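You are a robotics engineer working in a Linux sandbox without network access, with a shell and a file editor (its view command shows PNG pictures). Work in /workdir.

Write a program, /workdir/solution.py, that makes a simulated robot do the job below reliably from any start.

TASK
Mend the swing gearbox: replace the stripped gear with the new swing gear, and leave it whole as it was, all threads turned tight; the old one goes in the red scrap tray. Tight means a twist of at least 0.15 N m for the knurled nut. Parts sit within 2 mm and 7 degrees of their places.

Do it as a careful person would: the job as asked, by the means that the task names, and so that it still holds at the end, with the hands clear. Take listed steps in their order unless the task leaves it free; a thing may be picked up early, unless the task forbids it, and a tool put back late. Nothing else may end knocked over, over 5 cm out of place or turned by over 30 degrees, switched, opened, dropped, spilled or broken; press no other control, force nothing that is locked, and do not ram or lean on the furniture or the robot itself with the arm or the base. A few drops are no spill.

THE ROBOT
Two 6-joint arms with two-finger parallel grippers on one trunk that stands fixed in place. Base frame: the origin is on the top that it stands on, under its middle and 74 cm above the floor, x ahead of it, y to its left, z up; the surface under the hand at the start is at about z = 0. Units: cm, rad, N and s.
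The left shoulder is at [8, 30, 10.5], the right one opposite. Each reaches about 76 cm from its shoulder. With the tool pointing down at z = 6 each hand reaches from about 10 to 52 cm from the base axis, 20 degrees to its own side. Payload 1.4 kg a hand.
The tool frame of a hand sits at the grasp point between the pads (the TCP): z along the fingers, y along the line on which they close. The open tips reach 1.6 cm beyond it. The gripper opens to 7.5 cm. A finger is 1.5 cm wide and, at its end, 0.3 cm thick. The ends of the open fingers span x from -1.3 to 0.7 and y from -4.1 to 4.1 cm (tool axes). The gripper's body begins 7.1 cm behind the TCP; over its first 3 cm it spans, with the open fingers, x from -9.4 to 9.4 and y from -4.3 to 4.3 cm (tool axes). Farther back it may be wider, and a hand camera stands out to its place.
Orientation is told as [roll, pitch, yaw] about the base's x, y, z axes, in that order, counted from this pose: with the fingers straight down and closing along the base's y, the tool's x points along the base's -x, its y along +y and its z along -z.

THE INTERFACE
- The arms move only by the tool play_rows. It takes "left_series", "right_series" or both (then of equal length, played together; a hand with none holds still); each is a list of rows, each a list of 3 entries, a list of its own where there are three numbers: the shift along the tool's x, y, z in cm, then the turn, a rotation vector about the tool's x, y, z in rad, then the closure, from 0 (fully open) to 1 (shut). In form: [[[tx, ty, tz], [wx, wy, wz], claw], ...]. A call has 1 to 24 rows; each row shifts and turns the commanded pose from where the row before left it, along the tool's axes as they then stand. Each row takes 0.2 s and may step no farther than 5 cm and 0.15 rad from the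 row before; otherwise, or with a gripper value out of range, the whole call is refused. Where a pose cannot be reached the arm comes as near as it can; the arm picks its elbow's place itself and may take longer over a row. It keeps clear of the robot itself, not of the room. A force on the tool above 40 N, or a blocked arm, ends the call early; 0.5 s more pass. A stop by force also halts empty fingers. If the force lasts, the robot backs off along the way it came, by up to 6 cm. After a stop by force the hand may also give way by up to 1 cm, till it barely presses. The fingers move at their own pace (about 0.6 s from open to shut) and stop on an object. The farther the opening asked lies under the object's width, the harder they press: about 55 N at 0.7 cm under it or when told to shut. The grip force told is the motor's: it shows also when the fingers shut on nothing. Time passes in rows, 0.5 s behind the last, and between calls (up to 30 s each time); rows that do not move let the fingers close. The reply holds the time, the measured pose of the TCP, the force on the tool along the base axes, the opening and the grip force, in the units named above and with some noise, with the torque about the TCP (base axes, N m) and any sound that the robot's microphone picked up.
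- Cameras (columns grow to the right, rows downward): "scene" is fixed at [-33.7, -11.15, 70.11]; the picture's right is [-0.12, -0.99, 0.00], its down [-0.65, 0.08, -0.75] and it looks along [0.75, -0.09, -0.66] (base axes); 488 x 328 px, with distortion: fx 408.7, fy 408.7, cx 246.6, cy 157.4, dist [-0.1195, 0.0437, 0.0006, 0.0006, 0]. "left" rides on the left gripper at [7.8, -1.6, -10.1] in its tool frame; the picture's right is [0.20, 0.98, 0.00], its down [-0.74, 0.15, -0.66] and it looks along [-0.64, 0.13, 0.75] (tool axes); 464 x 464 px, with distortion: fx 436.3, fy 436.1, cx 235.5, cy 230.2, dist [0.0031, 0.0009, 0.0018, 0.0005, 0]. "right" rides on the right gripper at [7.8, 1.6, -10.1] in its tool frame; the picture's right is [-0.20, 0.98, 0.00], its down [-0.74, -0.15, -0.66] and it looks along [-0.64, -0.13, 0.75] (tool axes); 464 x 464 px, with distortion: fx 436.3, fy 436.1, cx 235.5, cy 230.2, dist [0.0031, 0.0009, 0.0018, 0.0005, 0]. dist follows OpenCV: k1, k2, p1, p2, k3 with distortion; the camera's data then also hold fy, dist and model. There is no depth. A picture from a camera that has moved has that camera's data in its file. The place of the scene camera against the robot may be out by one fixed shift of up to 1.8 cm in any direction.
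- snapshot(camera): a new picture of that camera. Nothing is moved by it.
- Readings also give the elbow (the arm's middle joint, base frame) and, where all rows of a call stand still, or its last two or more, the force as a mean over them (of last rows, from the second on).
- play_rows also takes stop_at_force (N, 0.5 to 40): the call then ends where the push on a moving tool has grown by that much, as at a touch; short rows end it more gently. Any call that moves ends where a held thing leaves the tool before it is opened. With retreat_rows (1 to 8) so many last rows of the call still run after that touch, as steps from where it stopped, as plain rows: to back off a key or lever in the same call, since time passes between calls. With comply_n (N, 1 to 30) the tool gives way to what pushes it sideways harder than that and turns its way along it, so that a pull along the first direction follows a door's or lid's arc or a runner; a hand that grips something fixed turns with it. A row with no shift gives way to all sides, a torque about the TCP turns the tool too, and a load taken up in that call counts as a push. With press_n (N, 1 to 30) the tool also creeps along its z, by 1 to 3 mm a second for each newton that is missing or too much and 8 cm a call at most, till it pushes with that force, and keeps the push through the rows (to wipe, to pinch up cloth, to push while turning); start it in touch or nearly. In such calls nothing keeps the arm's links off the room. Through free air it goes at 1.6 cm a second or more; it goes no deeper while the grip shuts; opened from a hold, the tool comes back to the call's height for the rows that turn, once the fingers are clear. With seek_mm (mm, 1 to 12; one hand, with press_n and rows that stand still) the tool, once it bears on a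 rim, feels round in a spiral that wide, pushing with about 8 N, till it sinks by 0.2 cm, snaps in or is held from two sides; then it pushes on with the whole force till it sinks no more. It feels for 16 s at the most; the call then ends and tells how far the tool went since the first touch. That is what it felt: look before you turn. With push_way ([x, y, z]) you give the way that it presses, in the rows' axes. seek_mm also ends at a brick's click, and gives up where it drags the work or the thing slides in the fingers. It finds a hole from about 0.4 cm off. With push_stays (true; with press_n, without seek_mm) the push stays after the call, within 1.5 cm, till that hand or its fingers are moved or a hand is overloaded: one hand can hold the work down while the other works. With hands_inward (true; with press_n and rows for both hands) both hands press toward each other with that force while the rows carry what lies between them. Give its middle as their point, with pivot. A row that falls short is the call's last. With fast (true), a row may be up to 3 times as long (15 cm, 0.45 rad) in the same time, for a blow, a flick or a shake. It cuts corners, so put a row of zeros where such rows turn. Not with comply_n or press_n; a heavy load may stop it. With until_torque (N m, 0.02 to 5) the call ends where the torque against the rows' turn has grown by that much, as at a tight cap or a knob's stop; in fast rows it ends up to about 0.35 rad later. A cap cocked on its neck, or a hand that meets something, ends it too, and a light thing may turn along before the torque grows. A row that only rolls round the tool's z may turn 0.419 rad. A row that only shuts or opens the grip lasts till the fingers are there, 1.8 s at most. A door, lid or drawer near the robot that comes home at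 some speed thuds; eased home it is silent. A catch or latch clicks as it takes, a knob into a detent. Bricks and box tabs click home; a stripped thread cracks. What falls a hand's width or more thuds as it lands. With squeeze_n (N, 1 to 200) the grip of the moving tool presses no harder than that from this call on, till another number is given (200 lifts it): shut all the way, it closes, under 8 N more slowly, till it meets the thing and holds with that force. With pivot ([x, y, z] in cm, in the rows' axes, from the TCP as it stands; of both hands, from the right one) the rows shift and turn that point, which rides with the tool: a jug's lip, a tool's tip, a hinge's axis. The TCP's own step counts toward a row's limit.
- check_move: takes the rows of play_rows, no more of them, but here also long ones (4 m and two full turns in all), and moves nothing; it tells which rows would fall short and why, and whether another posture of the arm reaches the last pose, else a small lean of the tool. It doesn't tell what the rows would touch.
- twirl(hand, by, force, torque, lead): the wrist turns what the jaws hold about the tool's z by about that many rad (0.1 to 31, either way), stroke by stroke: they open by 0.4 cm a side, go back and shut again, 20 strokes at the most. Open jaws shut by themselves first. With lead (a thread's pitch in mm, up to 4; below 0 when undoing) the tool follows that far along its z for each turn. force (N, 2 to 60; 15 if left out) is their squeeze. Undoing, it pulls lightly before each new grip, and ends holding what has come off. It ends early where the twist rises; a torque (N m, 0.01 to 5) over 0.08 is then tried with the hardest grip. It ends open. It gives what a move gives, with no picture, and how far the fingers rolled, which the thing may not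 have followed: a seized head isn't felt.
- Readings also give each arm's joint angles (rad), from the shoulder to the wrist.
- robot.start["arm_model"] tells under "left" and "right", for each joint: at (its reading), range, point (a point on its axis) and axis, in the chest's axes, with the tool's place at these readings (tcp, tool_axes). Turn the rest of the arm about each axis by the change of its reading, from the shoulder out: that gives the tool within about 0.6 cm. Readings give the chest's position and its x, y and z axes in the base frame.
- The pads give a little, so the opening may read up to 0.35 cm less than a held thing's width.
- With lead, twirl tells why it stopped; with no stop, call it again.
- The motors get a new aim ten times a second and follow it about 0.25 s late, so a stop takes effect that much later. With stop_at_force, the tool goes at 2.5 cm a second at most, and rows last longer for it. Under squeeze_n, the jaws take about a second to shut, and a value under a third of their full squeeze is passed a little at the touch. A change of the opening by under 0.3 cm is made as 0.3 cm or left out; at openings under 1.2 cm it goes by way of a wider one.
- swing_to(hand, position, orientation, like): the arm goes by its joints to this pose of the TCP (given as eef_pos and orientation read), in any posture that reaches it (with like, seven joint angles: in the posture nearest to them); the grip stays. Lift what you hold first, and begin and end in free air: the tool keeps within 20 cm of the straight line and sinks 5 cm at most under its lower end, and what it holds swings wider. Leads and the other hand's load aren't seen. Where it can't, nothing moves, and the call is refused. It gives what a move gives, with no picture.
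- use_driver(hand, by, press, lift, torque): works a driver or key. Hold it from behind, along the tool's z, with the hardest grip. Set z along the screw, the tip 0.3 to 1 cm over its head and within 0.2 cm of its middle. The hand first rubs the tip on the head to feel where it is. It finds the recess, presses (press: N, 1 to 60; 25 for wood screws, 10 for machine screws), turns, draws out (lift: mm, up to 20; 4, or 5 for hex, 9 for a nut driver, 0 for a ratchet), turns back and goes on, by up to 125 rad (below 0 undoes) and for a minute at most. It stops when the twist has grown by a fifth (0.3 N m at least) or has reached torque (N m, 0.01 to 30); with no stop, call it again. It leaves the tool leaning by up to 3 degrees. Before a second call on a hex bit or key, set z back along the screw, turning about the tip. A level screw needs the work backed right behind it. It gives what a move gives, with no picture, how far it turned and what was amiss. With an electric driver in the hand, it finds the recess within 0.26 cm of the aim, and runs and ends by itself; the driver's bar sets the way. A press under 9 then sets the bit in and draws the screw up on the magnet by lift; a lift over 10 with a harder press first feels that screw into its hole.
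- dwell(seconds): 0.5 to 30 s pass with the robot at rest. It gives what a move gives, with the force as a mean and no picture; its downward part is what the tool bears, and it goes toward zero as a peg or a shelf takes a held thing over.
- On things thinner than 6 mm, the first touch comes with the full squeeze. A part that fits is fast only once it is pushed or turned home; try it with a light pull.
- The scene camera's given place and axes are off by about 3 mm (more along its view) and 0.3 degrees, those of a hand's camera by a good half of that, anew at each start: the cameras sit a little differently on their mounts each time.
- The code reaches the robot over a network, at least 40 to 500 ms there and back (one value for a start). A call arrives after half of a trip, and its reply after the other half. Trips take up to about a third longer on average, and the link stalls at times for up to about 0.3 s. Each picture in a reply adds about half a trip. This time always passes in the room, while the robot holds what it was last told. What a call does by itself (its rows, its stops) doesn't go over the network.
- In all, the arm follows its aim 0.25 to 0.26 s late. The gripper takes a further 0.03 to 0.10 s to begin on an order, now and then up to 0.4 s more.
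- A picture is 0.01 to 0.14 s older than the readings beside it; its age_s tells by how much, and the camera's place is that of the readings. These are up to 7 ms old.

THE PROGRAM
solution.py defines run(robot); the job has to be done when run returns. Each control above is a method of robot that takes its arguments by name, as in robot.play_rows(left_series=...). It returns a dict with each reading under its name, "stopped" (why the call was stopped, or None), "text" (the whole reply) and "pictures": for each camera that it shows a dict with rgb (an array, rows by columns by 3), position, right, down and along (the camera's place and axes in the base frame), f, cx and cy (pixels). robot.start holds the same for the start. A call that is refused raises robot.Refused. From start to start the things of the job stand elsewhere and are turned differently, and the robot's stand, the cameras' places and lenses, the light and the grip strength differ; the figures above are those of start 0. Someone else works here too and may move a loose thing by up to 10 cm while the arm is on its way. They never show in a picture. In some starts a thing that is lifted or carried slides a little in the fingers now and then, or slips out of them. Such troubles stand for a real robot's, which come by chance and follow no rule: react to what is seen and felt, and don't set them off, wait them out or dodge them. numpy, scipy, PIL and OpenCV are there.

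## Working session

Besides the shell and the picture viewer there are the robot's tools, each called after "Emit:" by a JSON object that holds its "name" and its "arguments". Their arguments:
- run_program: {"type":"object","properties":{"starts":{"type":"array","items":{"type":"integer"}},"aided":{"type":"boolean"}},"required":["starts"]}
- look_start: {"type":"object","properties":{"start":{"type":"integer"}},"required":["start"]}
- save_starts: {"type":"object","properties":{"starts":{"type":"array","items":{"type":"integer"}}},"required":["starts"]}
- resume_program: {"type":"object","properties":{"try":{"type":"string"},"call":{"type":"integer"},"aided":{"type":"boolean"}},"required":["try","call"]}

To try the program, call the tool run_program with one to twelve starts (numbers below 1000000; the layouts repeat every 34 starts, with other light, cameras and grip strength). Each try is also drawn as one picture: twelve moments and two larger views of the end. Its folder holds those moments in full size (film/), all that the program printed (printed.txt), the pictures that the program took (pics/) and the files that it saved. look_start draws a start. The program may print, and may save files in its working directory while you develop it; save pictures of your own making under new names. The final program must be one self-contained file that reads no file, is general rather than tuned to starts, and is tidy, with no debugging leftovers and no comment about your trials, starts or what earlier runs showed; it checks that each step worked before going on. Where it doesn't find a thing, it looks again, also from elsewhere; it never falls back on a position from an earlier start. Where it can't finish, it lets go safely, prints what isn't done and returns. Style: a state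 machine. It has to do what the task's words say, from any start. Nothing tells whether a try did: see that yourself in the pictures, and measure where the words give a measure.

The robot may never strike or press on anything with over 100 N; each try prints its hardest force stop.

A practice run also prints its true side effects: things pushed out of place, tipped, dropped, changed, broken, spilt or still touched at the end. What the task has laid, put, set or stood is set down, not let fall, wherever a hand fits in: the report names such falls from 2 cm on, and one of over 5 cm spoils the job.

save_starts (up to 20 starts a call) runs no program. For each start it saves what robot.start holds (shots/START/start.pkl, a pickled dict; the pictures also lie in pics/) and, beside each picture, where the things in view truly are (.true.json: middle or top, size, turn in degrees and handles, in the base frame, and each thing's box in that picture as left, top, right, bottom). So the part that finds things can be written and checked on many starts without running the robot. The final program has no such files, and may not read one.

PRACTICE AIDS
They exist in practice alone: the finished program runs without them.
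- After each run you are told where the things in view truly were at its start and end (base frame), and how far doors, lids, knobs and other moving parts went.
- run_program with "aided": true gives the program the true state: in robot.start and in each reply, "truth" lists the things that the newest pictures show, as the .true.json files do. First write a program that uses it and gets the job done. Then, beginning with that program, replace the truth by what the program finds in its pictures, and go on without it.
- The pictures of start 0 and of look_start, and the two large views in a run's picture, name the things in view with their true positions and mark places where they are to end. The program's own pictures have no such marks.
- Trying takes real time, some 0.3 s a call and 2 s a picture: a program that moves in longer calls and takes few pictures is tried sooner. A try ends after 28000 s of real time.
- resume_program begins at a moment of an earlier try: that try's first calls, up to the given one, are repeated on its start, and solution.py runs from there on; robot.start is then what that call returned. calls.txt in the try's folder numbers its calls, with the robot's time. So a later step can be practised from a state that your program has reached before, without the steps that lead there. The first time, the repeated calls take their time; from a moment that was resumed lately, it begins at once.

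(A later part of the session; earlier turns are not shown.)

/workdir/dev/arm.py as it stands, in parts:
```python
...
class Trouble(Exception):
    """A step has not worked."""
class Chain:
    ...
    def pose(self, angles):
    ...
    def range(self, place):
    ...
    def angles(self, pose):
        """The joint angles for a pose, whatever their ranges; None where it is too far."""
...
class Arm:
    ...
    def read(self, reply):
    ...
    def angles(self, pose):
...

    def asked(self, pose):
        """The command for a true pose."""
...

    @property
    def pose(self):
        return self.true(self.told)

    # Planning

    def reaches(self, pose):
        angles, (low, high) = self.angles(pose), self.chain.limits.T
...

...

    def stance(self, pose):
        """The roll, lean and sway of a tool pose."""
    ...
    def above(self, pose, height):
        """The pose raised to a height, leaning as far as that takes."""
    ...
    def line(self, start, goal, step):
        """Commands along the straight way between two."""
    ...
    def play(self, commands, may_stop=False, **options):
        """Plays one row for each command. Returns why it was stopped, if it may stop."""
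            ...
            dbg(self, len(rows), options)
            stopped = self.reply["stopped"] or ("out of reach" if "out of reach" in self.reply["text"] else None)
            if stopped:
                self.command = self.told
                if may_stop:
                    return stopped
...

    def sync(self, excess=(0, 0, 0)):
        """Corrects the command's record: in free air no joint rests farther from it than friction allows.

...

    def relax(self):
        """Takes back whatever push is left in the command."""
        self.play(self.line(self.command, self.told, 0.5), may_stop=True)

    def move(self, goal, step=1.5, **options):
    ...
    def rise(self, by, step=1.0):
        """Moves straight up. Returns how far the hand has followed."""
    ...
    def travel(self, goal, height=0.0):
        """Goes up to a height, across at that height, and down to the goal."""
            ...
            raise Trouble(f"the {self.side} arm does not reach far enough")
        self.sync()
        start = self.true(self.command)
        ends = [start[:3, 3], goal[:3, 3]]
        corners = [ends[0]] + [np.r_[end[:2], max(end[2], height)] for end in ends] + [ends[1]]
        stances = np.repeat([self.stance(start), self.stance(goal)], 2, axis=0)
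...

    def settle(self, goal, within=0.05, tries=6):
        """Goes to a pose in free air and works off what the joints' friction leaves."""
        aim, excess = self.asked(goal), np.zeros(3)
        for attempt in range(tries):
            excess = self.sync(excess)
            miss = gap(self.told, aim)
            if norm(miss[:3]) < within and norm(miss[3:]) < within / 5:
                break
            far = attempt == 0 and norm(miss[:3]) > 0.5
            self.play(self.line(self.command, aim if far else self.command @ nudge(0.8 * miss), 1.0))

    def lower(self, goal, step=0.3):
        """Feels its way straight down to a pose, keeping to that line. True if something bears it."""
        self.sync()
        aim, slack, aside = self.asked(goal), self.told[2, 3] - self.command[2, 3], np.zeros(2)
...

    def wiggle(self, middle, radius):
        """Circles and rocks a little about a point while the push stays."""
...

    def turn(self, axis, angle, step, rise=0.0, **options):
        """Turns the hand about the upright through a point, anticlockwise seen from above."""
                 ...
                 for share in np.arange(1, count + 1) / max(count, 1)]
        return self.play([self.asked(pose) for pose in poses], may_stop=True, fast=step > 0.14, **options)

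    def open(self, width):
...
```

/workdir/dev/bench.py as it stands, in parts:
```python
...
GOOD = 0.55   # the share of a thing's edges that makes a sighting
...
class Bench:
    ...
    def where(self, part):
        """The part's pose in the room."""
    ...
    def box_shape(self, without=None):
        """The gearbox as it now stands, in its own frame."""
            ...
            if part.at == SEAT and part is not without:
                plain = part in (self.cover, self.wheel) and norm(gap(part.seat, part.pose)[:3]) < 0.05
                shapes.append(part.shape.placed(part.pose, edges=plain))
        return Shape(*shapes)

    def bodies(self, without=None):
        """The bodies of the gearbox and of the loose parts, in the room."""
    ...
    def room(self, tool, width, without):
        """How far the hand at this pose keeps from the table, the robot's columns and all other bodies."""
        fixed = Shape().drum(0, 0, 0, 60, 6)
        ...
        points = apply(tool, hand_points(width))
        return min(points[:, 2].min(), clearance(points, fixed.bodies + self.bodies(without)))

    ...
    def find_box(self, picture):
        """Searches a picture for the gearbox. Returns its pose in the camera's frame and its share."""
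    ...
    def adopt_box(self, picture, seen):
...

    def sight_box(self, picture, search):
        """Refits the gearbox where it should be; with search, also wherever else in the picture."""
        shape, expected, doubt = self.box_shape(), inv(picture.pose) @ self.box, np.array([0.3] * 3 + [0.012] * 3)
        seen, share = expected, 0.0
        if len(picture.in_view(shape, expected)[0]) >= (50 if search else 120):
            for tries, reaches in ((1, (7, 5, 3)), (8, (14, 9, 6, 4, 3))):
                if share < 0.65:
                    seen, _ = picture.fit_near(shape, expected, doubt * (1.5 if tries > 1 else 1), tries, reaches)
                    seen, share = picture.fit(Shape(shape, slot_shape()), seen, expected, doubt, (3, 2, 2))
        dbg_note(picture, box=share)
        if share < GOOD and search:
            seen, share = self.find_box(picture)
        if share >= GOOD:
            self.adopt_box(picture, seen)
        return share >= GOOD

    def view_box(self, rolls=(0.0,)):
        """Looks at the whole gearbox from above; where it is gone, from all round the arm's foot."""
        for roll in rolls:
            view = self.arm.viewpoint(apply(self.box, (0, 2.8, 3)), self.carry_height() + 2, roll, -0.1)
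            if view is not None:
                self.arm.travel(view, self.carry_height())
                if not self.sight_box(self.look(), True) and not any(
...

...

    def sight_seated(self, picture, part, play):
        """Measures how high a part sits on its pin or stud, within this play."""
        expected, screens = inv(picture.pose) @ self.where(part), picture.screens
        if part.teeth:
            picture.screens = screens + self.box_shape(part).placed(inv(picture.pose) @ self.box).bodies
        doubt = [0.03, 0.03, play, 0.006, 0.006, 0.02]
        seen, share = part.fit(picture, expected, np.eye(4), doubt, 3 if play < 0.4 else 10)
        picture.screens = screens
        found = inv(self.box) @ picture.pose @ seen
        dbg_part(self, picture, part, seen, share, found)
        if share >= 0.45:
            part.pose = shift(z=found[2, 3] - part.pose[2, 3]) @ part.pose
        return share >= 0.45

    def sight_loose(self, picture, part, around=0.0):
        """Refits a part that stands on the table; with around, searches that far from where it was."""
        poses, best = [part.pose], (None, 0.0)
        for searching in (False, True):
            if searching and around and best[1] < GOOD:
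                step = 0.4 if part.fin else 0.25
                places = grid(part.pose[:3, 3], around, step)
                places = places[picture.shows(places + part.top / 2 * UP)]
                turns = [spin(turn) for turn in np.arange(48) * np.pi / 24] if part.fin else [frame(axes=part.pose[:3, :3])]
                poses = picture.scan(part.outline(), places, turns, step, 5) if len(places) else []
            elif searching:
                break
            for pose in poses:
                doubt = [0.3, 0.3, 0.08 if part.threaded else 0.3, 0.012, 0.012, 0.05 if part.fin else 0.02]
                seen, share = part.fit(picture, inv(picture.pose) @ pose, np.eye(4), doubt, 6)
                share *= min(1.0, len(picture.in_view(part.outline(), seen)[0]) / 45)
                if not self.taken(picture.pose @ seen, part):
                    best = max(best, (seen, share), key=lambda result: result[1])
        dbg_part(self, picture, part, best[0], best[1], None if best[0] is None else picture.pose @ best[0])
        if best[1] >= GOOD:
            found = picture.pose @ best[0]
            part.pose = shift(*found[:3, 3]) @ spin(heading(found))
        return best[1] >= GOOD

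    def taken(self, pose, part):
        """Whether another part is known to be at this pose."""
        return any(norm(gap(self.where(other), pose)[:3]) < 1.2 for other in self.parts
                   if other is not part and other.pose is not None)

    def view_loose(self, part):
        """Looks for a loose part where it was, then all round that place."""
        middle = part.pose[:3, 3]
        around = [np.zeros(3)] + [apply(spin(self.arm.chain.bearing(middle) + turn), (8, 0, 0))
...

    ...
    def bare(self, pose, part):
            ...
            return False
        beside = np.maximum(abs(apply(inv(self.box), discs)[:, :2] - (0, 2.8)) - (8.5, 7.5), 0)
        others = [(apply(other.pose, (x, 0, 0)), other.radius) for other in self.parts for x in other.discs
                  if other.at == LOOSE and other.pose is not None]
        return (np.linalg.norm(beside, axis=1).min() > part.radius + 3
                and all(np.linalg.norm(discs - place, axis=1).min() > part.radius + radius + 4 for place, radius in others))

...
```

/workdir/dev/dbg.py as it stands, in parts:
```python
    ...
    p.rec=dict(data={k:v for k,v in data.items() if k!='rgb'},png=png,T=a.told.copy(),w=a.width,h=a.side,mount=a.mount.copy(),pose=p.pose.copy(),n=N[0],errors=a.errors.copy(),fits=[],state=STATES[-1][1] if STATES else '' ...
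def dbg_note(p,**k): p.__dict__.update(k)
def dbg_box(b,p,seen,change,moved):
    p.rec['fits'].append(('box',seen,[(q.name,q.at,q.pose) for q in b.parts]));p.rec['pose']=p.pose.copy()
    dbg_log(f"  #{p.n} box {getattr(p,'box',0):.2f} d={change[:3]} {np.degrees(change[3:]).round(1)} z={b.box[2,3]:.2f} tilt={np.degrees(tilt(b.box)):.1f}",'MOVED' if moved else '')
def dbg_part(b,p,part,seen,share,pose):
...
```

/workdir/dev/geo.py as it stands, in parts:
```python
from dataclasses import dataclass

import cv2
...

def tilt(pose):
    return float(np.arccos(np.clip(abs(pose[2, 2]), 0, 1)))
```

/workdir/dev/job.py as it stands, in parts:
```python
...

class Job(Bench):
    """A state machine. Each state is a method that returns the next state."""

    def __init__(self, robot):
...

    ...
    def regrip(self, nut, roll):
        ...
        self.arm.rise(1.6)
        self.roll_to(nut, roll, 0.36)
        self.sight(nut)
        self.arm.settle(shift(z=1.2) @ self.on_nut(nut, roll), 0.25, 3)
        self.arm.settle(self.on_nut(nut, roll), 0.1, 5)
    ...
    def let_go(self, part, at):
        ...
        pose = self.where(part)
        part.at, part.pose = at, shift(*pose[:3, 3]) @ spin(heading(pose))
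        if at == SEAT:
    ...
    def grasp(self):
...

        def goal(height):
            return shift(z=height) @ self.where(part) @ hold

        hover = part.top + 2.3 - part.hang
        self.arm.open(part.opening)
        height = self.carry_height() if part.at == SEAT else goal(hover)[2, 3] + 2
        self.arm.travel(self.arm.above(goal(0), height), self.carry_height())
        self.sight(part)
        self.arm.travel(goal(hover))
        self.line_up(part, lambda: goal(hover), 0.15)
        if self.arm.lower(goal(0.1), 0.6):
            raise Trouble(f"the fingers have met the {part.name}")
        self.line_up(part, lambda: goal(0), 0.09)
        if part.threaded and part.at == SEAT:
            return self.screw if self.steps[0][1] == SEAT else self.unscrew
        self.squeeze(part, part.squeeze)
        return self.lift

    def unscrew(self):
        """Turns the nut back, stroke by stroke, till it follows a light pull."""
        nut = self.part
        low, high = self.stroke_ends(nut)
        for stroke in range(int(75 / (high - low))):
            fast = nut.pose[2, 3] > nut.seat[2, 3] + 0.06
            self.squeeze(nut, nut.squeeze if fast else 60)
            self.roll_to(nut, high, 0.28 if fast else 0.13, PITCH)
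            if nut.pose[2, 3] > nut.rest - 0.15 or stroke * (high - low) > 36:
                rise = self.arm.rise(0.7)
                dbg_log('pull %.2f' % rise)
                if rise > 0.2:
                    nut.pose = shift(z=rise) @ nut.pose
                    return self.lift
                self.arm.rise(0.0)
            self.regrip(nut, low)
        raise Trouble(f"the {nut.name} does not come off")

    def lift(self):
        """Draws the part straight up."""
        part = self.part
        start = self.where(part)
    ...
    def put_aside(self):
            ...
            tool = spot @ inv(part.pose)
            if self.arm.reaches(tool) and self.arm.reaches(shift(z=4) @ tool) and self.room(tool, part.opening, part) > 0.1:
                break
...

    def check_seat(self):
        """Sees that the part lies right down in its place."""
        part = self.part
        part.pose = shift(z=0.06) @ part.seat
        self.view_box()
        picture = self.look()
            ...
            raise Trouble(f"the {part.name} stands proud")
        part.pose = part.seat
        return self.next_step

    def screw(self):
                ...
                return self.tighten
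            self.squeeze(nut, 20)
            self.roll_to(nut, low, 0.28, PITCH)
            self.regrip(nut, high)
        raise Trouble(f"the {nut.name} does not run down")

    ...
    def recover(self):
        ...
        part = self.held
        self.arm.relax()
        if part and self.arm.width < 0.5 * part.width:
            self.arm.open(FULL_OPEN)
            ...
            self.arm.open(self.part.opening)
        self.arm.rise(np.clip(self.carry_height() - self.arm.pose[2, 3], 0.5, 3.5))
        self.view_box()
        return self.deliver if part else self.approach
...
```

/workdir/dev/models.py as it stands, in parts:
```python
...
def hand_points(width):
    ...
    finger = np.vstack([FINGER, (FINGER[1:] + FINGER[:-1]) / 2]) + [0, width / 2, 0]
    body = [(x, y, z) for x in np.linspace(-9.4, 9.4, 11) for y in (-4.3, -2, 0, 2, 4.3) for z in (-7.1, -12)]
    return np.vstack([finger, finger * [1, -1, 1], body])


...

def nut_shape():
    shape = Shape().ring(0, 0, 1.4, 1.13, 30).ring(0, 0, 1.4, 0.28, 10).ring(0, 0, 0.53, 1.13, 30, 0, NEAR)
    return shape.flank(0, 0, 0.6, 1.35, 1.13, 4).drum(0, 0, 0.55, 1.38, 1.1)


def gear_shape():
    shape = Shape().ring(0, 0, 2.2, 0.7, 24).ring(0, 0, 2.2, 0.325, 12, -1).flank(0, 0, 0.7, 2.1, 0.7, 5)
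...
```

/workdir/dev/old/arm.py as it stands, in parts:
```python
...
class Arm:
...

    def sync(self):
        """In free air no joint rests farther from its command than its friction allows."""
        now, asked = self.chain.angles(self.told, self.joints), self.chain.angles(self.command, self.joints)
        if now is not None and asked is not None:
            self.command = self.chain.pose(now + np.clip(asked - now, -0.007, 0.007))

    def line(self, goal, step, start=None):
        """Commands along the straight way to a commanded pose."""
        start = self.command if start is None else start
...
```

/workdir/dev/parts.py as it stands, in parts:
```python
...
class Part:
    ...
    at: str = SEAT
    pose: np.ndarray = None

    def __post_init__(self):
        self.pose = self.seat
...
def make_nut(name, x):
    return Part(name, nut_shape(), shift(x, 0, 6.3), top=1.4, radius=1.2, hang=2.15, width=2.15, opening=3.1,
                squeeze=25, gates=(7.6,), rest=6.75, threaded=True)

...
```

View /workdir/tmp/a.png

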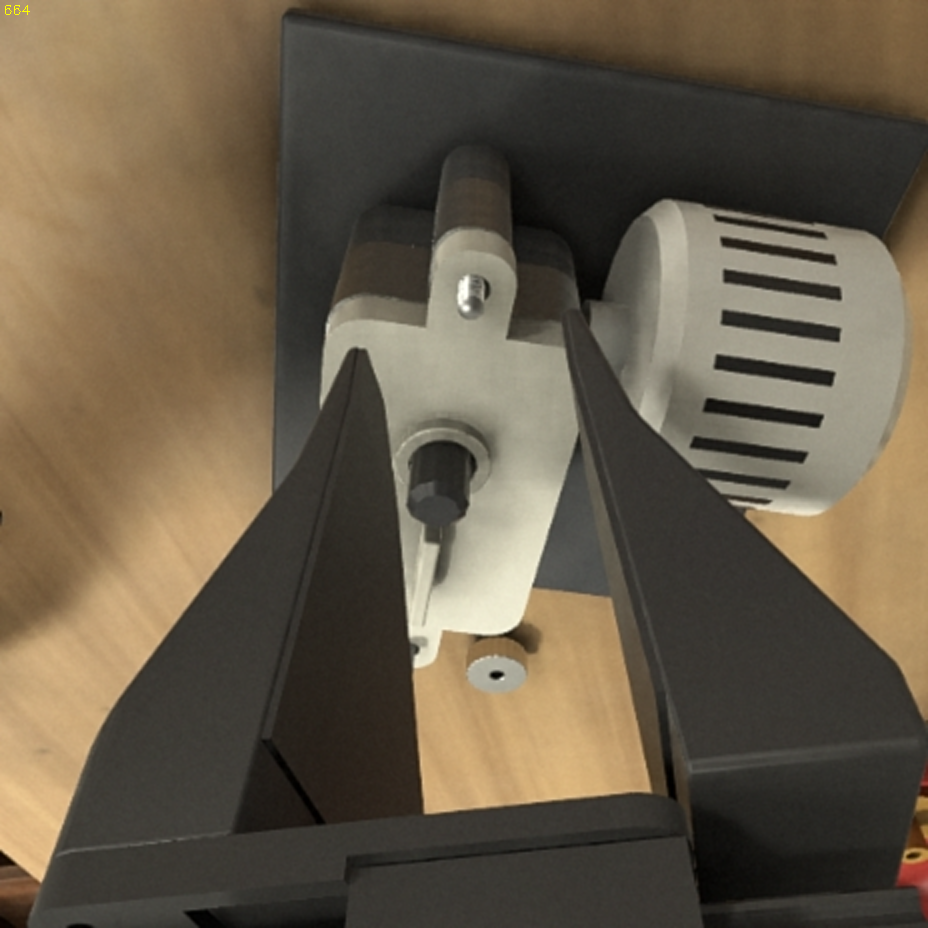

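```bash
cd /workdir && grep -n "second nut hand\|second nut table" runs/022_start77/log.txt; awk '/== put_aside second nut/,/== next_step/' runs/022_start77/log.txt | cut -c1-130;  awk '/== grasp second nut/{c++} c==2' runs/022_start77/log.txt | cut -c1-130 | head -24 | tail -12; cat > dev/t23.py <<'EOF'
from show import *
R=recs('022_start77');ims=[]
for n in (641,624,230):
    r=R[min(R,key=lambda m:abs(m-n))];p=pic(r)
    f=[f for f in r['fits'] if 'nut' in f[0]][0]
    im=overlay(p,[(nut_shape(),f[1])],6);c=p.pixels(f[1][:3,3]).astype(int)
    for g in r['fits']:
        if g[0]=='box':
            for z in (6.33,7.2):
                u=p.pixels(apply(g[1],(-5.6,0,z)));cv2.circle(im,tuple(((u+.5)*6).astype(int)),4,(255,0,255),-1)
    u=p.pixels(f[1][:3,3]);cv2.circle(im,tuple(((u+.5)*6).astype(int)),4,(255,255,0),-1)
    ims.append(im[(c[1]-45)*6:(c[1]+70)*6,(c[0]-50)*6:(c[0]+50)*6]);print(r['n'],r['state'])
mont(ims,out='/workdir/tmp/a.png',scale=0.8)
EOF
cd dev; python3 t23.py
```

```text
329:  #275 second nut hand 0.72 [ 0.   -0.07  2.09] [-0.   0.4] 76
334:  #278 second nut hand 0.76 [ 0.01 -0.06  2.1 ] [0.1 0.4] 76
346:  #290 second nut table 0.76 [ 22.91 -23.05  -0.33] [-0.1 -0. ] 126
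765:  #609 second nut table 0.76 [ 22.91 -23.15  -0.34] [ 0. -0.] 126
769:  #612 second nut table 0.77 [ 22.94 -23.    -0.32] [-0. -0.] 126
774:  #617 second nut table 0.70 [ 22.88 -22.93  -0.32] [-0.  0.] 126
779:  #621 second nut table 0.74 [ 22.88 -22.93  -0.31] [-0.1 -0. ] 126
785:  #624 second nut hand 0.76 [ 0.05 -0.02  2.01] [-0.2  0.1] 75
788:  #626 second nut hand 0.75 [ 0.05 -0.01  2.01] [-0.2  0.1] 75
797:  #634 second nut hand 0.73 [ 0.03 -0.    2.02] [-0.2  0.1] 75
806:  #641 second nut hand 0.75 [ 0.03 -0.    2.02] [-0.2  0.1] 75
== put_aside second nut (call 275, t=445.6)
spot [ 23. -23.   0.] [-0.16  0.    0.4 ]
    .276 r24  t=451.9 p=[ 21.09 -15.47  12.28] s=[37.  1.  2.] e=[-0.02 -0.02 -0.07] F=[-3. -1. -2.] Mz=-0.01 w=2.13 g=23.2 
    .277 r15  t=455.7 p=[ 23.53 -22.39   6.07] s=[-1.  2.  2.] e=[ 0.   -0.06  0.24] F=[ 0.  1. -0.] Mz=-0.03 w=2.13 g=22.9 
  #278 second nut hand 0.76 [ 0.01 -0.06  2.1 ] [0.1 0.4] 76
    .279 r3  t=457.5 p=[ 23.49 -22.43   3.54] s=[-1.  2.  2.] e=[-0.05 -0.09  0.21] F=[ 0. -0.  1.] Mz=0.02 w=2.13 g=22.9 
    .280 r1  t=458.4 p=[ 23.45 -22.42   3.14] s=[-1.  1.  2.] e=[-0.17 -0.17 -0.12] F=[-0.  0. -1.] Mz=0.05 w=2.13 g=23.1 
    .281 r1  t=459.4 p=[ 23.54 -22.32   3.21] s=[-1.  1.  2.] e=[-0.15 -0.13 -0.21] F=[-1.  0.  0.] Mz=0.01 w=2.13 g=22.8 
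    .282 r2  t=460.6 p=[ 23.59 -22.26   3.03] s=[-1.  2.  2.] e=[-0.08 -0.05 -0.03] F=[1. 0. 0.] Mz=0.03 w=2.13 g=23.1 
    .283 r2  t=461.8 p=[ 23.6  -22.25   2.79] s=[-1.  2.  2.] e=[-0.04  0.01  0.03] F=[ 0. -0. -0.] Mz=-0.01 w=2.13 g=22.3 
    .284 r2  t=463.0 p=[ 23.66 -22.31   2.56] s=[-1.  2.  2.] e=[0.05 0.01 0.1 ] F=[0. 1. 1.] Mz=0.01 w=2.13 g=22.9 
    .285 r2  t=464.2 p=[ 23.59 -22.31   2.24] s=[-1.  2.  2.] e=[0.05 0.02 0.08] F=[-0. -0. -0.] Mz=0.02 w=2.13 g=23.2 
    .286 r2  t=465.3 p=[ 23.51 -22.32   2.01] s=[-1.  2.  2.] e=[-0.    0.03  0.15] F=[ 2. -0.  3.] Mz=0.02 w=2.13 g=22.8 
    .287 r2  t=466.5 p=[ 23.53 -22.36   2.  ] s=[-1.  2.  2.] e=[-0.    0.    0.44] F=[ 1. -0.  4.] Mz=0.0 w=2.13 g=23.0 
    .288 r1  t=468.0 p=[ 23.44 -22.39   1.99] s=[-1.  2.  2.] e=[-0.09 -0.03  0.43] F=[-0.  0. -1.] Mz=-0.03 w=3.13 g=0.0 
    .289 r3  t=469.4 p=[ 23.37 -22.45   3.48] s=[-1.  1.  2.] e=[-0.16 -0.09 -0.16] F=[-0.  1. -1.] Mz=-0.03 w=3.13 g=0.0 
  #290 second nut table 0.76 [ 22.91 -23.05  -0.33] [-0.1 -0. ] 126
== next_step second nut (call 290, t=469.4)
    .620 r2  t=859.3 p=[ 23.5  -22.36   1.95] s=[-2.  2.  1.] e=[0.01 0.11 0.01] F=[-0. -0.  1.] Mz=-0.02 w=3.28 g=0.2 
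  #621 second nut table 0.74 [ 22.88 -22.93  -0.31] [-0.1 -0. ] 126
line_up [ 0.    0.02 -0.06] [-0.09  0.19 -0.08]
    .622 r1 {'squeeze_n': 25} t=861.8 p=[ 23.52 -22.41   1.88] s=[-2.  2.  1.] e=[ 0.03  0.06 -0.06] F=[0. 0. 2.] Mz=-0.02 w=2.12 
== lift second nut (call 622, t=861.8)
    .623 r4  t=863.4 p=[ 23.49 -22.4    3.65] s=[-2.  2.  1.] e=[ 0.01  0.08 -0.24] F=[ 0. -1. -1.] Mz=0.01 w=2.12 g=22.4 
== deliver second nut (call 623, t=863.4)
  #624 second nut hand 0.76 [ 0.05 -0.02  2.01] [-0.2  0.1] 75
== insert second nut (call 624, t=863.4)
    .625 r16  t=867.9 p=[16.57 -1.41 12.52] s=[11.  2.  1.] e=[-0.03  0.03  0.19] F=[ 1.  1. -0.] Mz=-0.04 w=2.12 g=22.0 
  #626 second nut hand 0.75 [ 0.05 -0.01  2.01] [-0.2  0.1] 75
  #626 box 0.76 d=[-0.23 -0.01  0.08] [0.1 0.3 0.5] z=0.04 tilt=0.2 
641 insert second nut
624 deliver second nut
233 unscrew second nut
```

View /workdir/tmp/a.png

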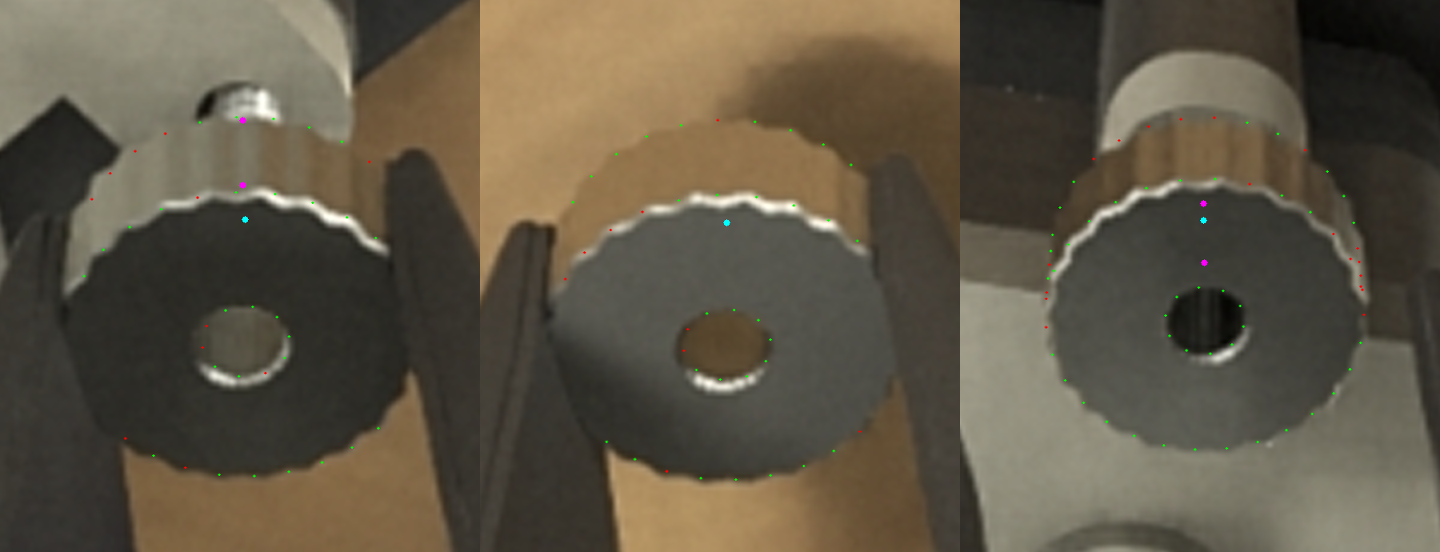

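```bash
cd /workdir && python3 - <<'EOF'
def sub(f,a,b):
    s=open(f).read();assert s.count(a)==1,(f,a,s.count(a));open(f,'w').write(s.replace(a,b))
A='dev/arm.py'
sub(A,'''        self.sync()
        aim, slack, aside = self.asked(goal), self.told[2, 3] - self.command[2, 3], np.zeros(2)
        while self.told[2, 3] - self.command[2, 3] - slack < 0.35:
''','''        aim, aside = self.asked(goal), np.zeros(2)
        while self.told[2, 3] - self.command[2, 3] < 0.3 + 0.007 * self.chain.range(goal[:3, 3]):
''')
sub(A,'''            stopped = self.reply["stopped"] or ("out of reach" if "out of reach" in self.reply["text"] else None)
            if stopped:
                self.command = self.told
''','''            short = re.search(r"out of reach.*?row (\\d+)", self.reply["text"])
            stopped = self.reply["stopped"] or (short and "out of reach")
            if stopped:
                self.command = self.told if self.reply["stopped"] else commands[first + int(short[1]) - 1]
''')
sub(A,'''        return self.play([self.asked(pose) for pose in poses], may_stop=True, fast=step > 0.14, **options)''',
'''        return self.play([self.asked(pose) for pose in takewhile(self.reaches, poses)], may_stop=True,
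                         fast=step > 0.14, **options)''')
sub(A,'''    def relax(self):
        """Takes back whatever push is left in the command."""
        self.play(self.line(self.command, self.told, 0.5), may_stop=True)
''','''    def escape(self, height):
        """Takes back whatever push is left in the command, and climbs to a height by the readings alone."""
        eased = shift(z=max(0.0, self.command[2, 3] - self.told[2, 3])) @ self.told
        self.play(self.line(self.command, eased, 0.5), may_stop=True)
        for _ in range(12):
            self.command = self.told
            goal = self.above(self.pose, self.pose[2, 3] + 1.2)
            if goal is None or self.move(goal, 0.6, may_stop=True) or self.pose[2, 3] > height:
                break
        self.command = self.told
''')
sub('dev/geo.py','from dataclasses import dataclass\n','import re\nfrom dataclasses import dataclass\nfrom itertools import takewhile\n')
sub('dev/models.py','''    body = [(x, y, z) for x in np.linspace(-9.4, 9.4, 11) for y in (-4.3, -2, 0, 2, 4.3) for z in (-7.1, -12)]
''','''    body = [(x, y, z) for x in np.linspace(-9.4, 9.4, 11) for y in (-4.3, -2, 0, 2, 4.3)
            for z in (-4.0 if x < -5 else -7.1, -8, -12)]
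''')
sub('dev/bench.py','''        return min(points[:, 2].min(), clearance(points, fixed.bodies + self.bodies(without)))''',
'''        return clearance(points, fixed.bodies + self.bodies(without)) if points[:, 2].min() > 0.1 else -1.0''')
sub('dev/bench.py','''"""How far the hand at this pose keeps from the table, the robot's columns and all other bodies."""''','''"""How far the hand at this pose keeps from the robot's columns and all other bodies, if above the table."""''')
J='dev/job.py'
sub(J,"self.room(tool, part.opening, part) > 0.1","self.room(tool, part.opening, part) > 1.5")
sub(J,"        self.arm.relax()\n","")
sub(J,"        self.arm.rise(np.clip(self.carry_height() - self.arm.pose[2, 3], 0.5, 3.5))\n","        self.arm.escape(min(self.carry_height(), self.arm.pose[2, 3] + 3.5))\n")
EOF
cat > solution.py <<'EOF'
import sys;sys.path.insert(0,'/workdir/dev')
import dbg,job
from bench import *
def run(robot):
    try:
        j,st=dbg.restore(robot,'022_start77',624)
        a=j.arm;part=j.part;a.command=a.told
        def goal(h,dx=0,dy=0):
            T=j.box@shift(z=h-6.3)@part.seat@spin(turn)@inv(part.pose)
            return shift(*T[:3,:3]@[dx,dy,0])@T
        turn=min(np.arange(24)*np.pi/12,key=lambda t:abs(a.stance(j.box@part.seat@spin(t)@inv(part.pose))[0]-a.stance(a.pose)[0]))
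        j.line_up(part,lambda:goal(7.6),0.05)
        for dx,dy in [(0,0),(.1,0),(.2,0),(.3,0),(-.1,0),(-.2,0),(-.3,0),(0,.1),(0,.2),(0,-.1),(0,-.2),(0,0)]:
            a.settle(goal(7.45,dx,dy),0.04,8)
            a.lower(goal(6.2,dx,dy),0.2)
            j.sight(part)
            o=goal(7)[:3,:3].T@(j.where(part)[:3,3]-(j.box@part.seat)[:3,3])
            print(dx,dy,'off',o[:2].round(2),'z %.2f'%(inv(j.box)@j.where(part))[2,3],part.pose[:3,3].round(2))
            a.rise(7.7-(inv(j.box)@j.where(part))[2,3])
    finally: dbg.save()
EOF
```

```text
(no output)
```

Emit:
{"name": "resume_program", "arguments": {"try": "runs/022_start77", "call": 642}}

```text
start 77: the program ran to its end; ended at 1090 s after 202 calls; force stops 0; side effects: gb nut0 is still touched; picture: runs/024_start77/film.png
truly, at the start (base frame, cm): swing gear case middle [21.6, -6.1, 3.8], turned -68.0 degrees; new swing gear middle [12.5, 14.1, 1.5], turned -55.0 degrees; gearbox cover middle [19.0, -7.2, 6.5], turned -68.0 degrees; knurled nut middle [17.0, -2.0, 7.0], turned -68.0 degrees; scrap top [48.4, -19.0, 0.4], turned -67.0 degrees; red scrap tray middle [48.4, -19.0, 1.2], turned -67.0 degrees; gearbox leaflet middle [49.2, 18.1, 13.3], turned -53.0 degrees; blue spares tray middle [12.5, 14.1, 0.6], turned -55.0 degrees
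truly, at the end (base frame, cm): swing gear case middle [21.6, -6.1, 3.8], turned -68.0 degrees; worm wheel middle [18.5, -5.9, 5.6], turned -72.0 degrees; gearbox cover middle [19.1, -7.2, 6.5], turned -68.0 degrees; knurled nut middle [16.9, -2.1, 8.2], turned 10.0 degrees; stripped gear middle [48.9, -17.7, 1.5], turned -119.0 degrees; scrap top [48.4, -19.0, 0.4], turned -67.0 degrees; blue spares tray middle [12.5, 14.1, 0.6], turned -55.0 degrees; gearbox leaflet middle [49.2, 18.1, 13.3], turned -53.0 degrees; red scrap tray middle [48.4, -19.0, 1.2], turned -67.0 degrees
0 0 off [ 0.03 -0.01] z 7.11 [0.03 0.01 2.02]
0.1 0 off [0.13 0.01] z 7.11 [0.04 0.   2.02]
0.2 0 off [ 0.14 -0.03] z 7.12 [ 0.05 -0.01  2.01]
0.3 0 off [0.21 0.  ] z 7.12 [ 0.05 -0.01  2.01]
-0.1 0 off [-0.12  0.04] z 6.69 [ 0.05 -0.02  2.02]
-0.2 0 off [-0.11  0.05] z 6.70 [ 0.06 -0.01  2.03]
-0.3 0 off [-0.43 -0.01] z 7.13 [ 0.05 -0.    2.03]
0 0.1 off [-0.12  0.03] z 6.71 [ 0.06 -0.02  2.03]
0 0.2 off [0.04 0.29] z 7.14 [ 0.06 -0.03  2.03]
0 -0.1 off [-0.11  0.04] z 6.71 [ 0.06 -0.02  2.03]
0 -0.2 off [ 0.06 -0.27] z 7.14 [ 0.07 -0.02  2.03]
0 0 off [-0.11  0.04] z 6.72 [ 0.07 -0.02  2.04]
```

```bash
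cd /workdir && grep -B9 -A1 "^pull" runs/022_start77/log.txt | grep "pull\|nut place" | head -20; cat > dev/t24.py <<'EOF'
from show import *
import os;os.chdir('/workdir/tmp')
from bench import *
class NR: start=None
R=recs('022_start80')
j,st=dbg.restore(NR,'022_start80',552)
ims=[]
for n in (554,):
    r=R[n];p=pic(r);p.rec={'fits':[]};p.n=n;j.sight_held(p,j.held)
    sh=j.box_shape();full=Shape(sh,slot_shape());ex=inv(p.pose)@j.box
    print(len(p.in_view(sh,ex)[0]),len(p.in_view(full,ex)[0]))
    for d in (0.3,0.12):
        doubt=np.array([d]*3+[d*0.04]*3)
        T,s=p.fit(full,ex,ex,doubt,(5,3,2,2));print(s,gap(ex,T))
    ims.append(overlay(p,[(full,T)],2))
mont(ims,out='/workdir/tmp/a.png')
EOF
cd dev; python3 t24.py
```

```text
pull 0.01
  #134 first nut place 0.79 [ 5.6  -0.    6.68] [-0. -0.] 0
pull 0.01
  #146 first nut place 0.76 [ 5.6  -0.    6.74] [-0. -0.] -0
pull 0.52
  #243 second nut place 0.80 [-5.6   0.    6.64] [-0. -0.] 0
pull 0.03
  #256 second nut place 0.81 [-5.6   0.    6.69] [-0. -0.] 0
pull 0.03
  #267 second nut place 0.80 [-5.6   0.    6.73] [-0.  0.] 0
pull 0.42
27 50
0.8258885969145797 [ 0.097 -0.13   0.021 -0.004 -0.003 -0.005]
0.7563088161475376 [ 0.09  -0.129  0.017 -0.    -0.001 -0.002]
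```

View /workdir/tmp/a.png

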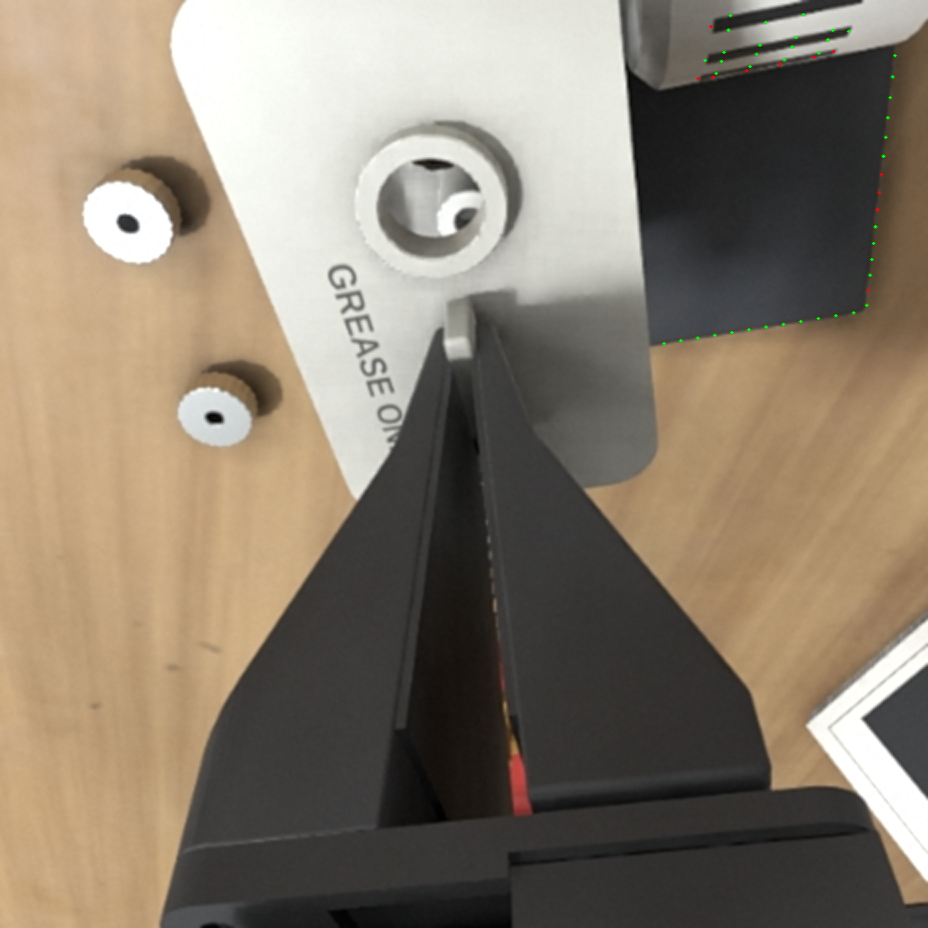

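```bash
cd /workdir && cat > dev/t25.py <<'EOF'
from show import *
def v1(): return nut_shape()
def v2():
    s=Shape().ring(0,0,1.4,1.12,44).ring(0,0,1.4,0.29,10).ring(0,0,0.53,1.13,18,0,NEAR)
    return s.drum(0,0,0.55,1.38,1.1)
def v3():
    s=Shape().ring(0,0,1.39,1.10,44).ring(0,0,1.4,0.29,10).ring(0,0,0.53,1.12,18,0,NEAR)
    return s.drum(0,0,0.55,1.37,1.08)
for run in ('022_start68','022_start71','022_start77','022_start80'):
    R=recs(run);out={}
    for n,r in R.items():
        for f in r['fits']:
            if 'nut' in f[0] and f[2]>0.38:
                p=pic(r);T=r['pose']@f[1];z=T[2,3]
                kind='hand' if r['w']<2.4 else 'seat' if z>6 else 'table'
                if kind=='table' and (n>150 and run.endswith('68') or n>190 and run.endswith('71')): continue
                E=f[1];d=[.3,.3,.08,.012,.012,.02]
                if kind=='table' and z>0.2:
                    eye=r['pose'][:3,3];T=T.copy();T[:3,3]=eye+(T[:3,3]-eye)*eye[2]/(eye[2]-z);E=inv(r['pose'])@T
                if kind=='seat': d=[.03,.03,.25,.006,.006,.02]
                row=[]
                for v in (v1,v2,v3):
                    S,s=p.fit_near(v(),E,d,4,(7,5,3,2));row+=[s,gap(E,S)[2]]
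                out.setdefault(kind,[]).append(row)
    for k,a in out.items(): a=np.array(a);print(run,k,len(a),'mean',a.mean(0),'min',a.min(0)[::2])
EOF
cd dev; python3 t25.py
```

```text
022_start68 seat 13 mean [0.747 0.002 0.738 0.024 0.815 0.069] min [0.688 0.674 0.774]
022_start68 hand 2 mean [0.743 0.004 0.722 0.006 0.704 0.006] min [0.722 0.687 0.641]
022_start68 table 3 mean [0.675 0.003 0.677 0.005 0.75  0.002] min [0.659 0.651 0.716]
022_start71 seat 14 mean [0.749 0.002 0.731 0.024 0.835 0.074] min [0.701 0.686 0.784]
022_start71 hand 2 mean [ 0.579 -0.001  0.627  0.005  0.569  0.006] min [0.468 0.565 0.491]
022_start71 table 6 mean [ 0.619  0.002  0.603 -0.     0.626  0.003] min [0.594 0.567 0.565]
022_start77 seat 25 mean [0.803 0.002 0.789 0.014 0.829 0.067] min [0.727 0.724 0.724]
022_start77 hand 8 mean [0.771 0.006 0.782 0.    0.765 0.008] min [0.747 0.728 0.721]
022_start77 table 6 mean [0.741 0.006 0.738 0.002 0.699 0.009] min [0.694 0.727 0.644]
022_start80 seat 25 mean [0.738 0.001 0.739 0.018 0.809 0.065] min [0.682 0.671 0.734]
022_start80 hand 4 mean [ 0.751 -0.     0.745  0.005  0.73   0.004] min [0.657 0.704 0.709]
022_start80 table 2 mean [0.747 0.001 0.704 0.005 0.669 0.006] min [0.725 0.699 0.627]
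```

```bash
cd /workdir && python3 - <<'EOF'
def sub(f,a,b):
    s=open(f).read();assert s.count(a)==1,(f,a,s.count(a));open(f,'w').write(s.replace(a,b))
def block(f,start,end,new):
    s=open(f).read();i=s.index(start);j=s.index(end,i+1);open(f,'w').write(s[:i]+new+s[j:])
M='dev/models.py'
block(M,'def nut_shape','def gear_shape','''def nut_shape():
    shape = Shape().ring(0, 0, 1.4, 1.12, 44).ring(0, 0, 1.4, 0.29, 10).ring(0, 0, 0.53, 1.13, 18, 0, NEAR)
    return shape.drum(0, 0, 0.55, 1.38, 1.1)


''')
A='dev/arm.py'
block(A,'    def sync(','    def escape','''    def sync(self):
        """Corrects the record of the command: in free air no joint rests farther from it than friction allows."""
        now, asked = self.chain.angles(self.told), self.chain.angles(self.command)
        if now is not None and asked is not None:
            dbg_sync(self, now, asked)
            self.command = self.chain.pose(now + np.clip(asked - now, -0.009, 0.009))

''')
block(A,'    def settle(','    def lower','''    def settle(self, goal, within=0.05, tries=6):
        """Goes to a pose in free air and works off what the joints' friction leaves."""
        aim = self.asked(goal)
        for attempt in range(tries):
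            miss = gap(self.told, aim)
            if norm(miss[:3]) < within and norm(miss[3:]) < within / 5:
                break
            trim = gap(aim, self.command @ nudge(0.8 * miss)) * (attempt > 0 or norm(miss[:3]) < 0.5)
            trim /= max(1.0, norm(trim[:3]) / self.slack, norm(trim[3:]) / 0.04)
            self.play(self.line(self.command, aim @ nudge(trim), 1.0))
        if norm(gap(self.told, aim)[:3]) > self.slack:
            raise Trouble(f"the {self.side} hand is held up")

''')
sub(A,"< 0.3 + 0.007 * self.chain.range(goal[:3, 3]):","< self.slack:")
sub(A,'''    # Planning
''','''    @property
    def slack(self):
        """A distance between the hand and its command that friction alone does not account for."""
        return 0.3 + 0.007 * self.chain.range(self.told[:3, 3])

    # Planning
''')
P='dev/parts.py'
sub(P,"    pose: np.ndarray = None\n","    pose: np.ndarray = None\n    sure: bool = True       # its pose in the gearbox is known well enough to find the gearbox by\n")
sub(P,"rest=6.75","rest=6.73")
B='dev/bench.py'
sub(B,'''                plain = part in (self.cover, self.wheel) and norm(gap(part.seat, part.pose)[:3]) < 0.05
                shapes.append(part.shape.placed(part.pose, edges=plain))
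''','''                shapes.append(part.shape.placed(part.pose, edges=part.sure and part in (self.cover, self.wheel)))
''')
block(B,'    def sight_box(','    def view_box','''    def sight_box(self, picture, search):
        """Refits the gearbox where it should be; with search, also wherever else in the picture."""
        shape, expected, doubt = self.box_shape(), inv(picture.pose) @ self.box, np.array([0.3] * 3 + [0.012] * 3)
        fine, count = Shape(shape, slot_shape()), len(picture.in_view(shape, expected)[0])
        seen, share = expected, 0.0
        if count >= (70 if search else 120):
            for tries, reaches in ((1, (7, 5, 3)), (8, (14, 9, 6, 4, 3))):
                if share < 0.65:
                    seen, _ = picture.fit_near(shape, expected, doubt * (1.5 if tries > 1 else 1), tries, reaches)
                    seen, share = picture.fit(fine, seen, expected, doubt, (3, 2, 2))
        elif search:   # little of it shows, so the readings have most of the say
            if count < 15:
                return True
            seen, share = picture.fit(fine, expected, expected, [0.2, 0.2, 0.06, 0.003, 0.003, 0.004], (7, 5, 3, 2))
        dbg_note(picture, box=share, count=count)
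        if share < GOOD and search:
            seen, share = self.find_box(picture)
        if share >= GOOD:
            self.adopt_box(picture, seen)
        return share >= GOOD

''')
block(B,'    def sight_seated(','    def sight_loose','''    def sight_seated(self, picture, part, play):
        """Measures how a part sits on its pin or studs, within this play in height."""
        expected, screens = inv(picture.pose) @ self.where(part), picture.screens
        if part.teeth:
            picture.screens = screens + self.box_shape(part).placed(inv(picture.pose) @ self.box).bodies
        aside = 0.1 if part.fin else 0.03
        doubt = [aside, aside, play, 0.006, 0.006, 0.02]
        seen, share = part.fit(picture, expected, np.eye(4), doubt, 3 if play < 0.4 else 10)
        picture.screens = screens
        found = inv(self.box) @ picture.pose @ seen
        dbg_part(self, picture, part, seen, share, found)
        if share >= 0.4:
            part.pose = upright(found) if part.fin else shift(z=found[2, 3] - part.pose[2, 3]) @ part.pose
        return share >= 0.4

''')
block(B,'    def sight_loose(','    def view_loose','''    def sight_loose(self, picture, part, around=0.0):
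        """Refits a part that stands on the table; with around, searches that far from where it was."""
        def fit(pose):
            doubt = [0.3, 0.3, 0.08 if part.threaded else 0.3, 0.012, 0.012, 0.05 if part.fin else 0.02]
            seen, share = part.fit(picture, inv(picture.pose) @ pose, np.eye(4), doubt, 6)
            share *= min(1.0, len(picture.in_view(part.outline(), seen)[0]) / 45)
            return seen, 0.0 if self.taken(picture.pose @ seen, part) else share

        seen, share = fit(part.pose)
        step = 0.4 if part.fin else 0.25
        places = grid(part.pose[:3, 3], around, step)
        places = places[picture.shows(places + part.top / 2 * UP)]
        if share < GOOD and len(places) > 1:
            turns = [spin(turn) for turn in np.arange(48) * np.pi / 24] if part.fin else [spin(heading(part.pose))]
            seen, share = max([(seen, share)] + [fit(pose) for pose in picture.scan(part.outline(), places, turns, step, 5)],
                              key=lambda result: result[1])
        dbg_part(self, picture, part, seen, share, picture.pose @ seen)
        found = share >= (0.45 if norm(gap(part.pose, picture.pose @ seen)[:3]) < 0.5 else GOOD)
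        if found:
            part.pose = upright(picture.pose @ seen)
        return found

    def taken(self, pose, part):
        """Whether the gearbox or another part is known to be at this pose."""
        return self.beside_box(pose[:3, 3]) == 0 or any(norm(gap(self.where(other), pose)[:3]) < 1.2 for other in self.parts
                                                        if other is not part and other.pose is not None)

    def beside_box(self, places):
        """The level distance of the nearest of these places from the gearbox's base plate."""
        return np.linalg.norm(np.maximum(abs(apply(inv(self.box), places)[..., :2] - (0, 2.8)) - (8.5, 7.5), 0), axis=-1).min()

''')
sub(B,'''        beside = np.maximum(abs(apply(inv(self.box), discs)[:, :2] - (0, 2.8)) - (8.5, 7.5), 0)
''','')
sub(B,"np.linalg.norm(beside, axis=1).min() > part.radius + 3","self.beside_box(discs) > part.radius + 3")
sub('dev/geo.py','''def tilt(pose):''','''def upright(pose):
    return shift(*pose[:3, 3]) @ spin(heading(pose))


def tilt(pose):''')
J='dev/job.py'
sub(J,'''

class Job(Bench):''','''
TAPS = 0.14 * np.array([(0, 0), (-1, 0), (1, 0), (0, 1), (0, -1), (0, 0), (-1.2, 1), (1.2, -1), (-1.2, -1), (1.2, 1),
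                        (-2.2, 0), (2.2, 0)])   # where a part is tried that does not go in, in the tool's x and y


class Job(Bench):''')
sub(J,"        self.roll_to(nut, roll, 0.36)\n","        self.roll_to(nut, roll, 0.36)\n        self.arm.sync()\n")
sub(J,"part.at, part.pose = at, shift(*pose[:3, 3]) @ spin(heading(pose))","part.at, part.pose, part.sure = at, upright(pose), False")
block(J,'        def goal(height):\n            return self.box @ shift','    def check_seat','''        def goal(height):
            tool = self.box @ shift(z=height - part.seat[2, 3]) @ part.seat @ spin(turn) @ inv(part.pose)
            return tool @ shift(*aside)

        def height():
            return (inv(self.box) @ self.where(part))[2, 3]

        aside, gates, ends = TAPS[0], part.gates, []
        if part.fin:
            self.view_box()
        self.arm.travel(self.arm.above(goal(gates[0]), self.carry_height()), self.carry_height())
        self.sight(part)
        self.arm.travel(goal(gates[0] + 0.4))
        for aside in TAPS:
            for gate in gates:
                if gate != gates[0] and self.arm.lower(goal(gate)):
                    break
                self.line_up(part, lambda: goal(gate), 0.05)
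            self.arm.lower(goal(part.rest - 0.6))
            if 0.35 < height() - part.rest < min(part.gates) - part.rest - 0.65:
                self.arm.wiggle(self.where(part)[:3, 3])
                self.arm.lower(goal(part.rest - 0.6))
            ends.append(height() - part.rest)
            dbg_log('proud %.2f' % ends[-1], aside, (inv(self.box) @ self.where(part))[:3, 3])
            if ends[-1] < (np.clip(max(ends) - 0.27, 0.12, 0.35) if part.threaded else 0.35):
                break
            gates = part.gates[-1:] if height() < min(part.gates) else part.gates
            self.arm.rise(gates[0] - height())
        else:
            raise Trouble(f"the {part.name} does not go in")
        if part.threaded:
            part.at, part.pose = SEAT, shift(z=part.rest - part.seat[2, 3]) @ part.seat
            self.roll_to(part, self.stroke_ends(part)[0], 0.13)
            self.regrip(part, self.stroke_ends(part)[1])
            return self.screw
        self.let_go(part, SEAT)
        return self.check_seat

''')
sub(J,"        part.pose = shift(z=0.06) @ part.seat\n","        part.pose = part.seat\n")
sub(J,"        part.pose = part.seat\n        return self.next_step","        part.pose, part.sure = shift(z=part.seat[2, 3] - part.pose[2, 3]) @ part.pose, True\n        return self.next_step")
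sub(J,'''            self.squeeze(nut, 20)
''','''            self.squeeze(nut, 20)
            if nut.pose[2, 3] > nut.rest - 0.1:
                self.arm.rise(-0.4)
''')
block(A,'    def wiggle(','    def turn(','''    def wiggle(self, middle):
        """Circles and rocks a little about a point while the push stays."""
        start, commands = self.command, []
        for k in range(1, 25):
            size, angle = np.sin(k * np.pi / 24), k * np.pi / 4
            swing = size * np.array([0.5 * np.cos(angle), 0.5 * np.sin(angle), -0.2, 0.03 * np.sin(0.6 * angle),
                                     0.03 * np.cos(0.6 * angle), 0.04 * np.sin(1.4 * angle)])
            commands.append(shift(*middle) @ nudge(swing) @ shift(*-middle) @ start)
        self.play(commands)

''')
sub('dev/dbg.py','def dbg_note','''def dbg_sync(a,now,asked):
    if abs(asked-now).max()>0.012: dbg_log('sync',(1000*(asked-now)).round())
def dbg_note''')
sub('dev/dbg.py',"box {getattr(p,'box',0):.2f} d=","box {getattr(p,'box',0):.2f}/{getattr(p,'count',0)} d=")
EOF
cat > dev/main.py <<'EOF'
import sys;sys.path.insert(0,'/workdir/dev')
import dbg,job
def run(robot):
    try: job.run(robot)
    finally: dbg.save()
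EOF
cp dev/main.py solution.py; cd dev; python3 -c "import dbg,job"
```

```text
(no output)
```

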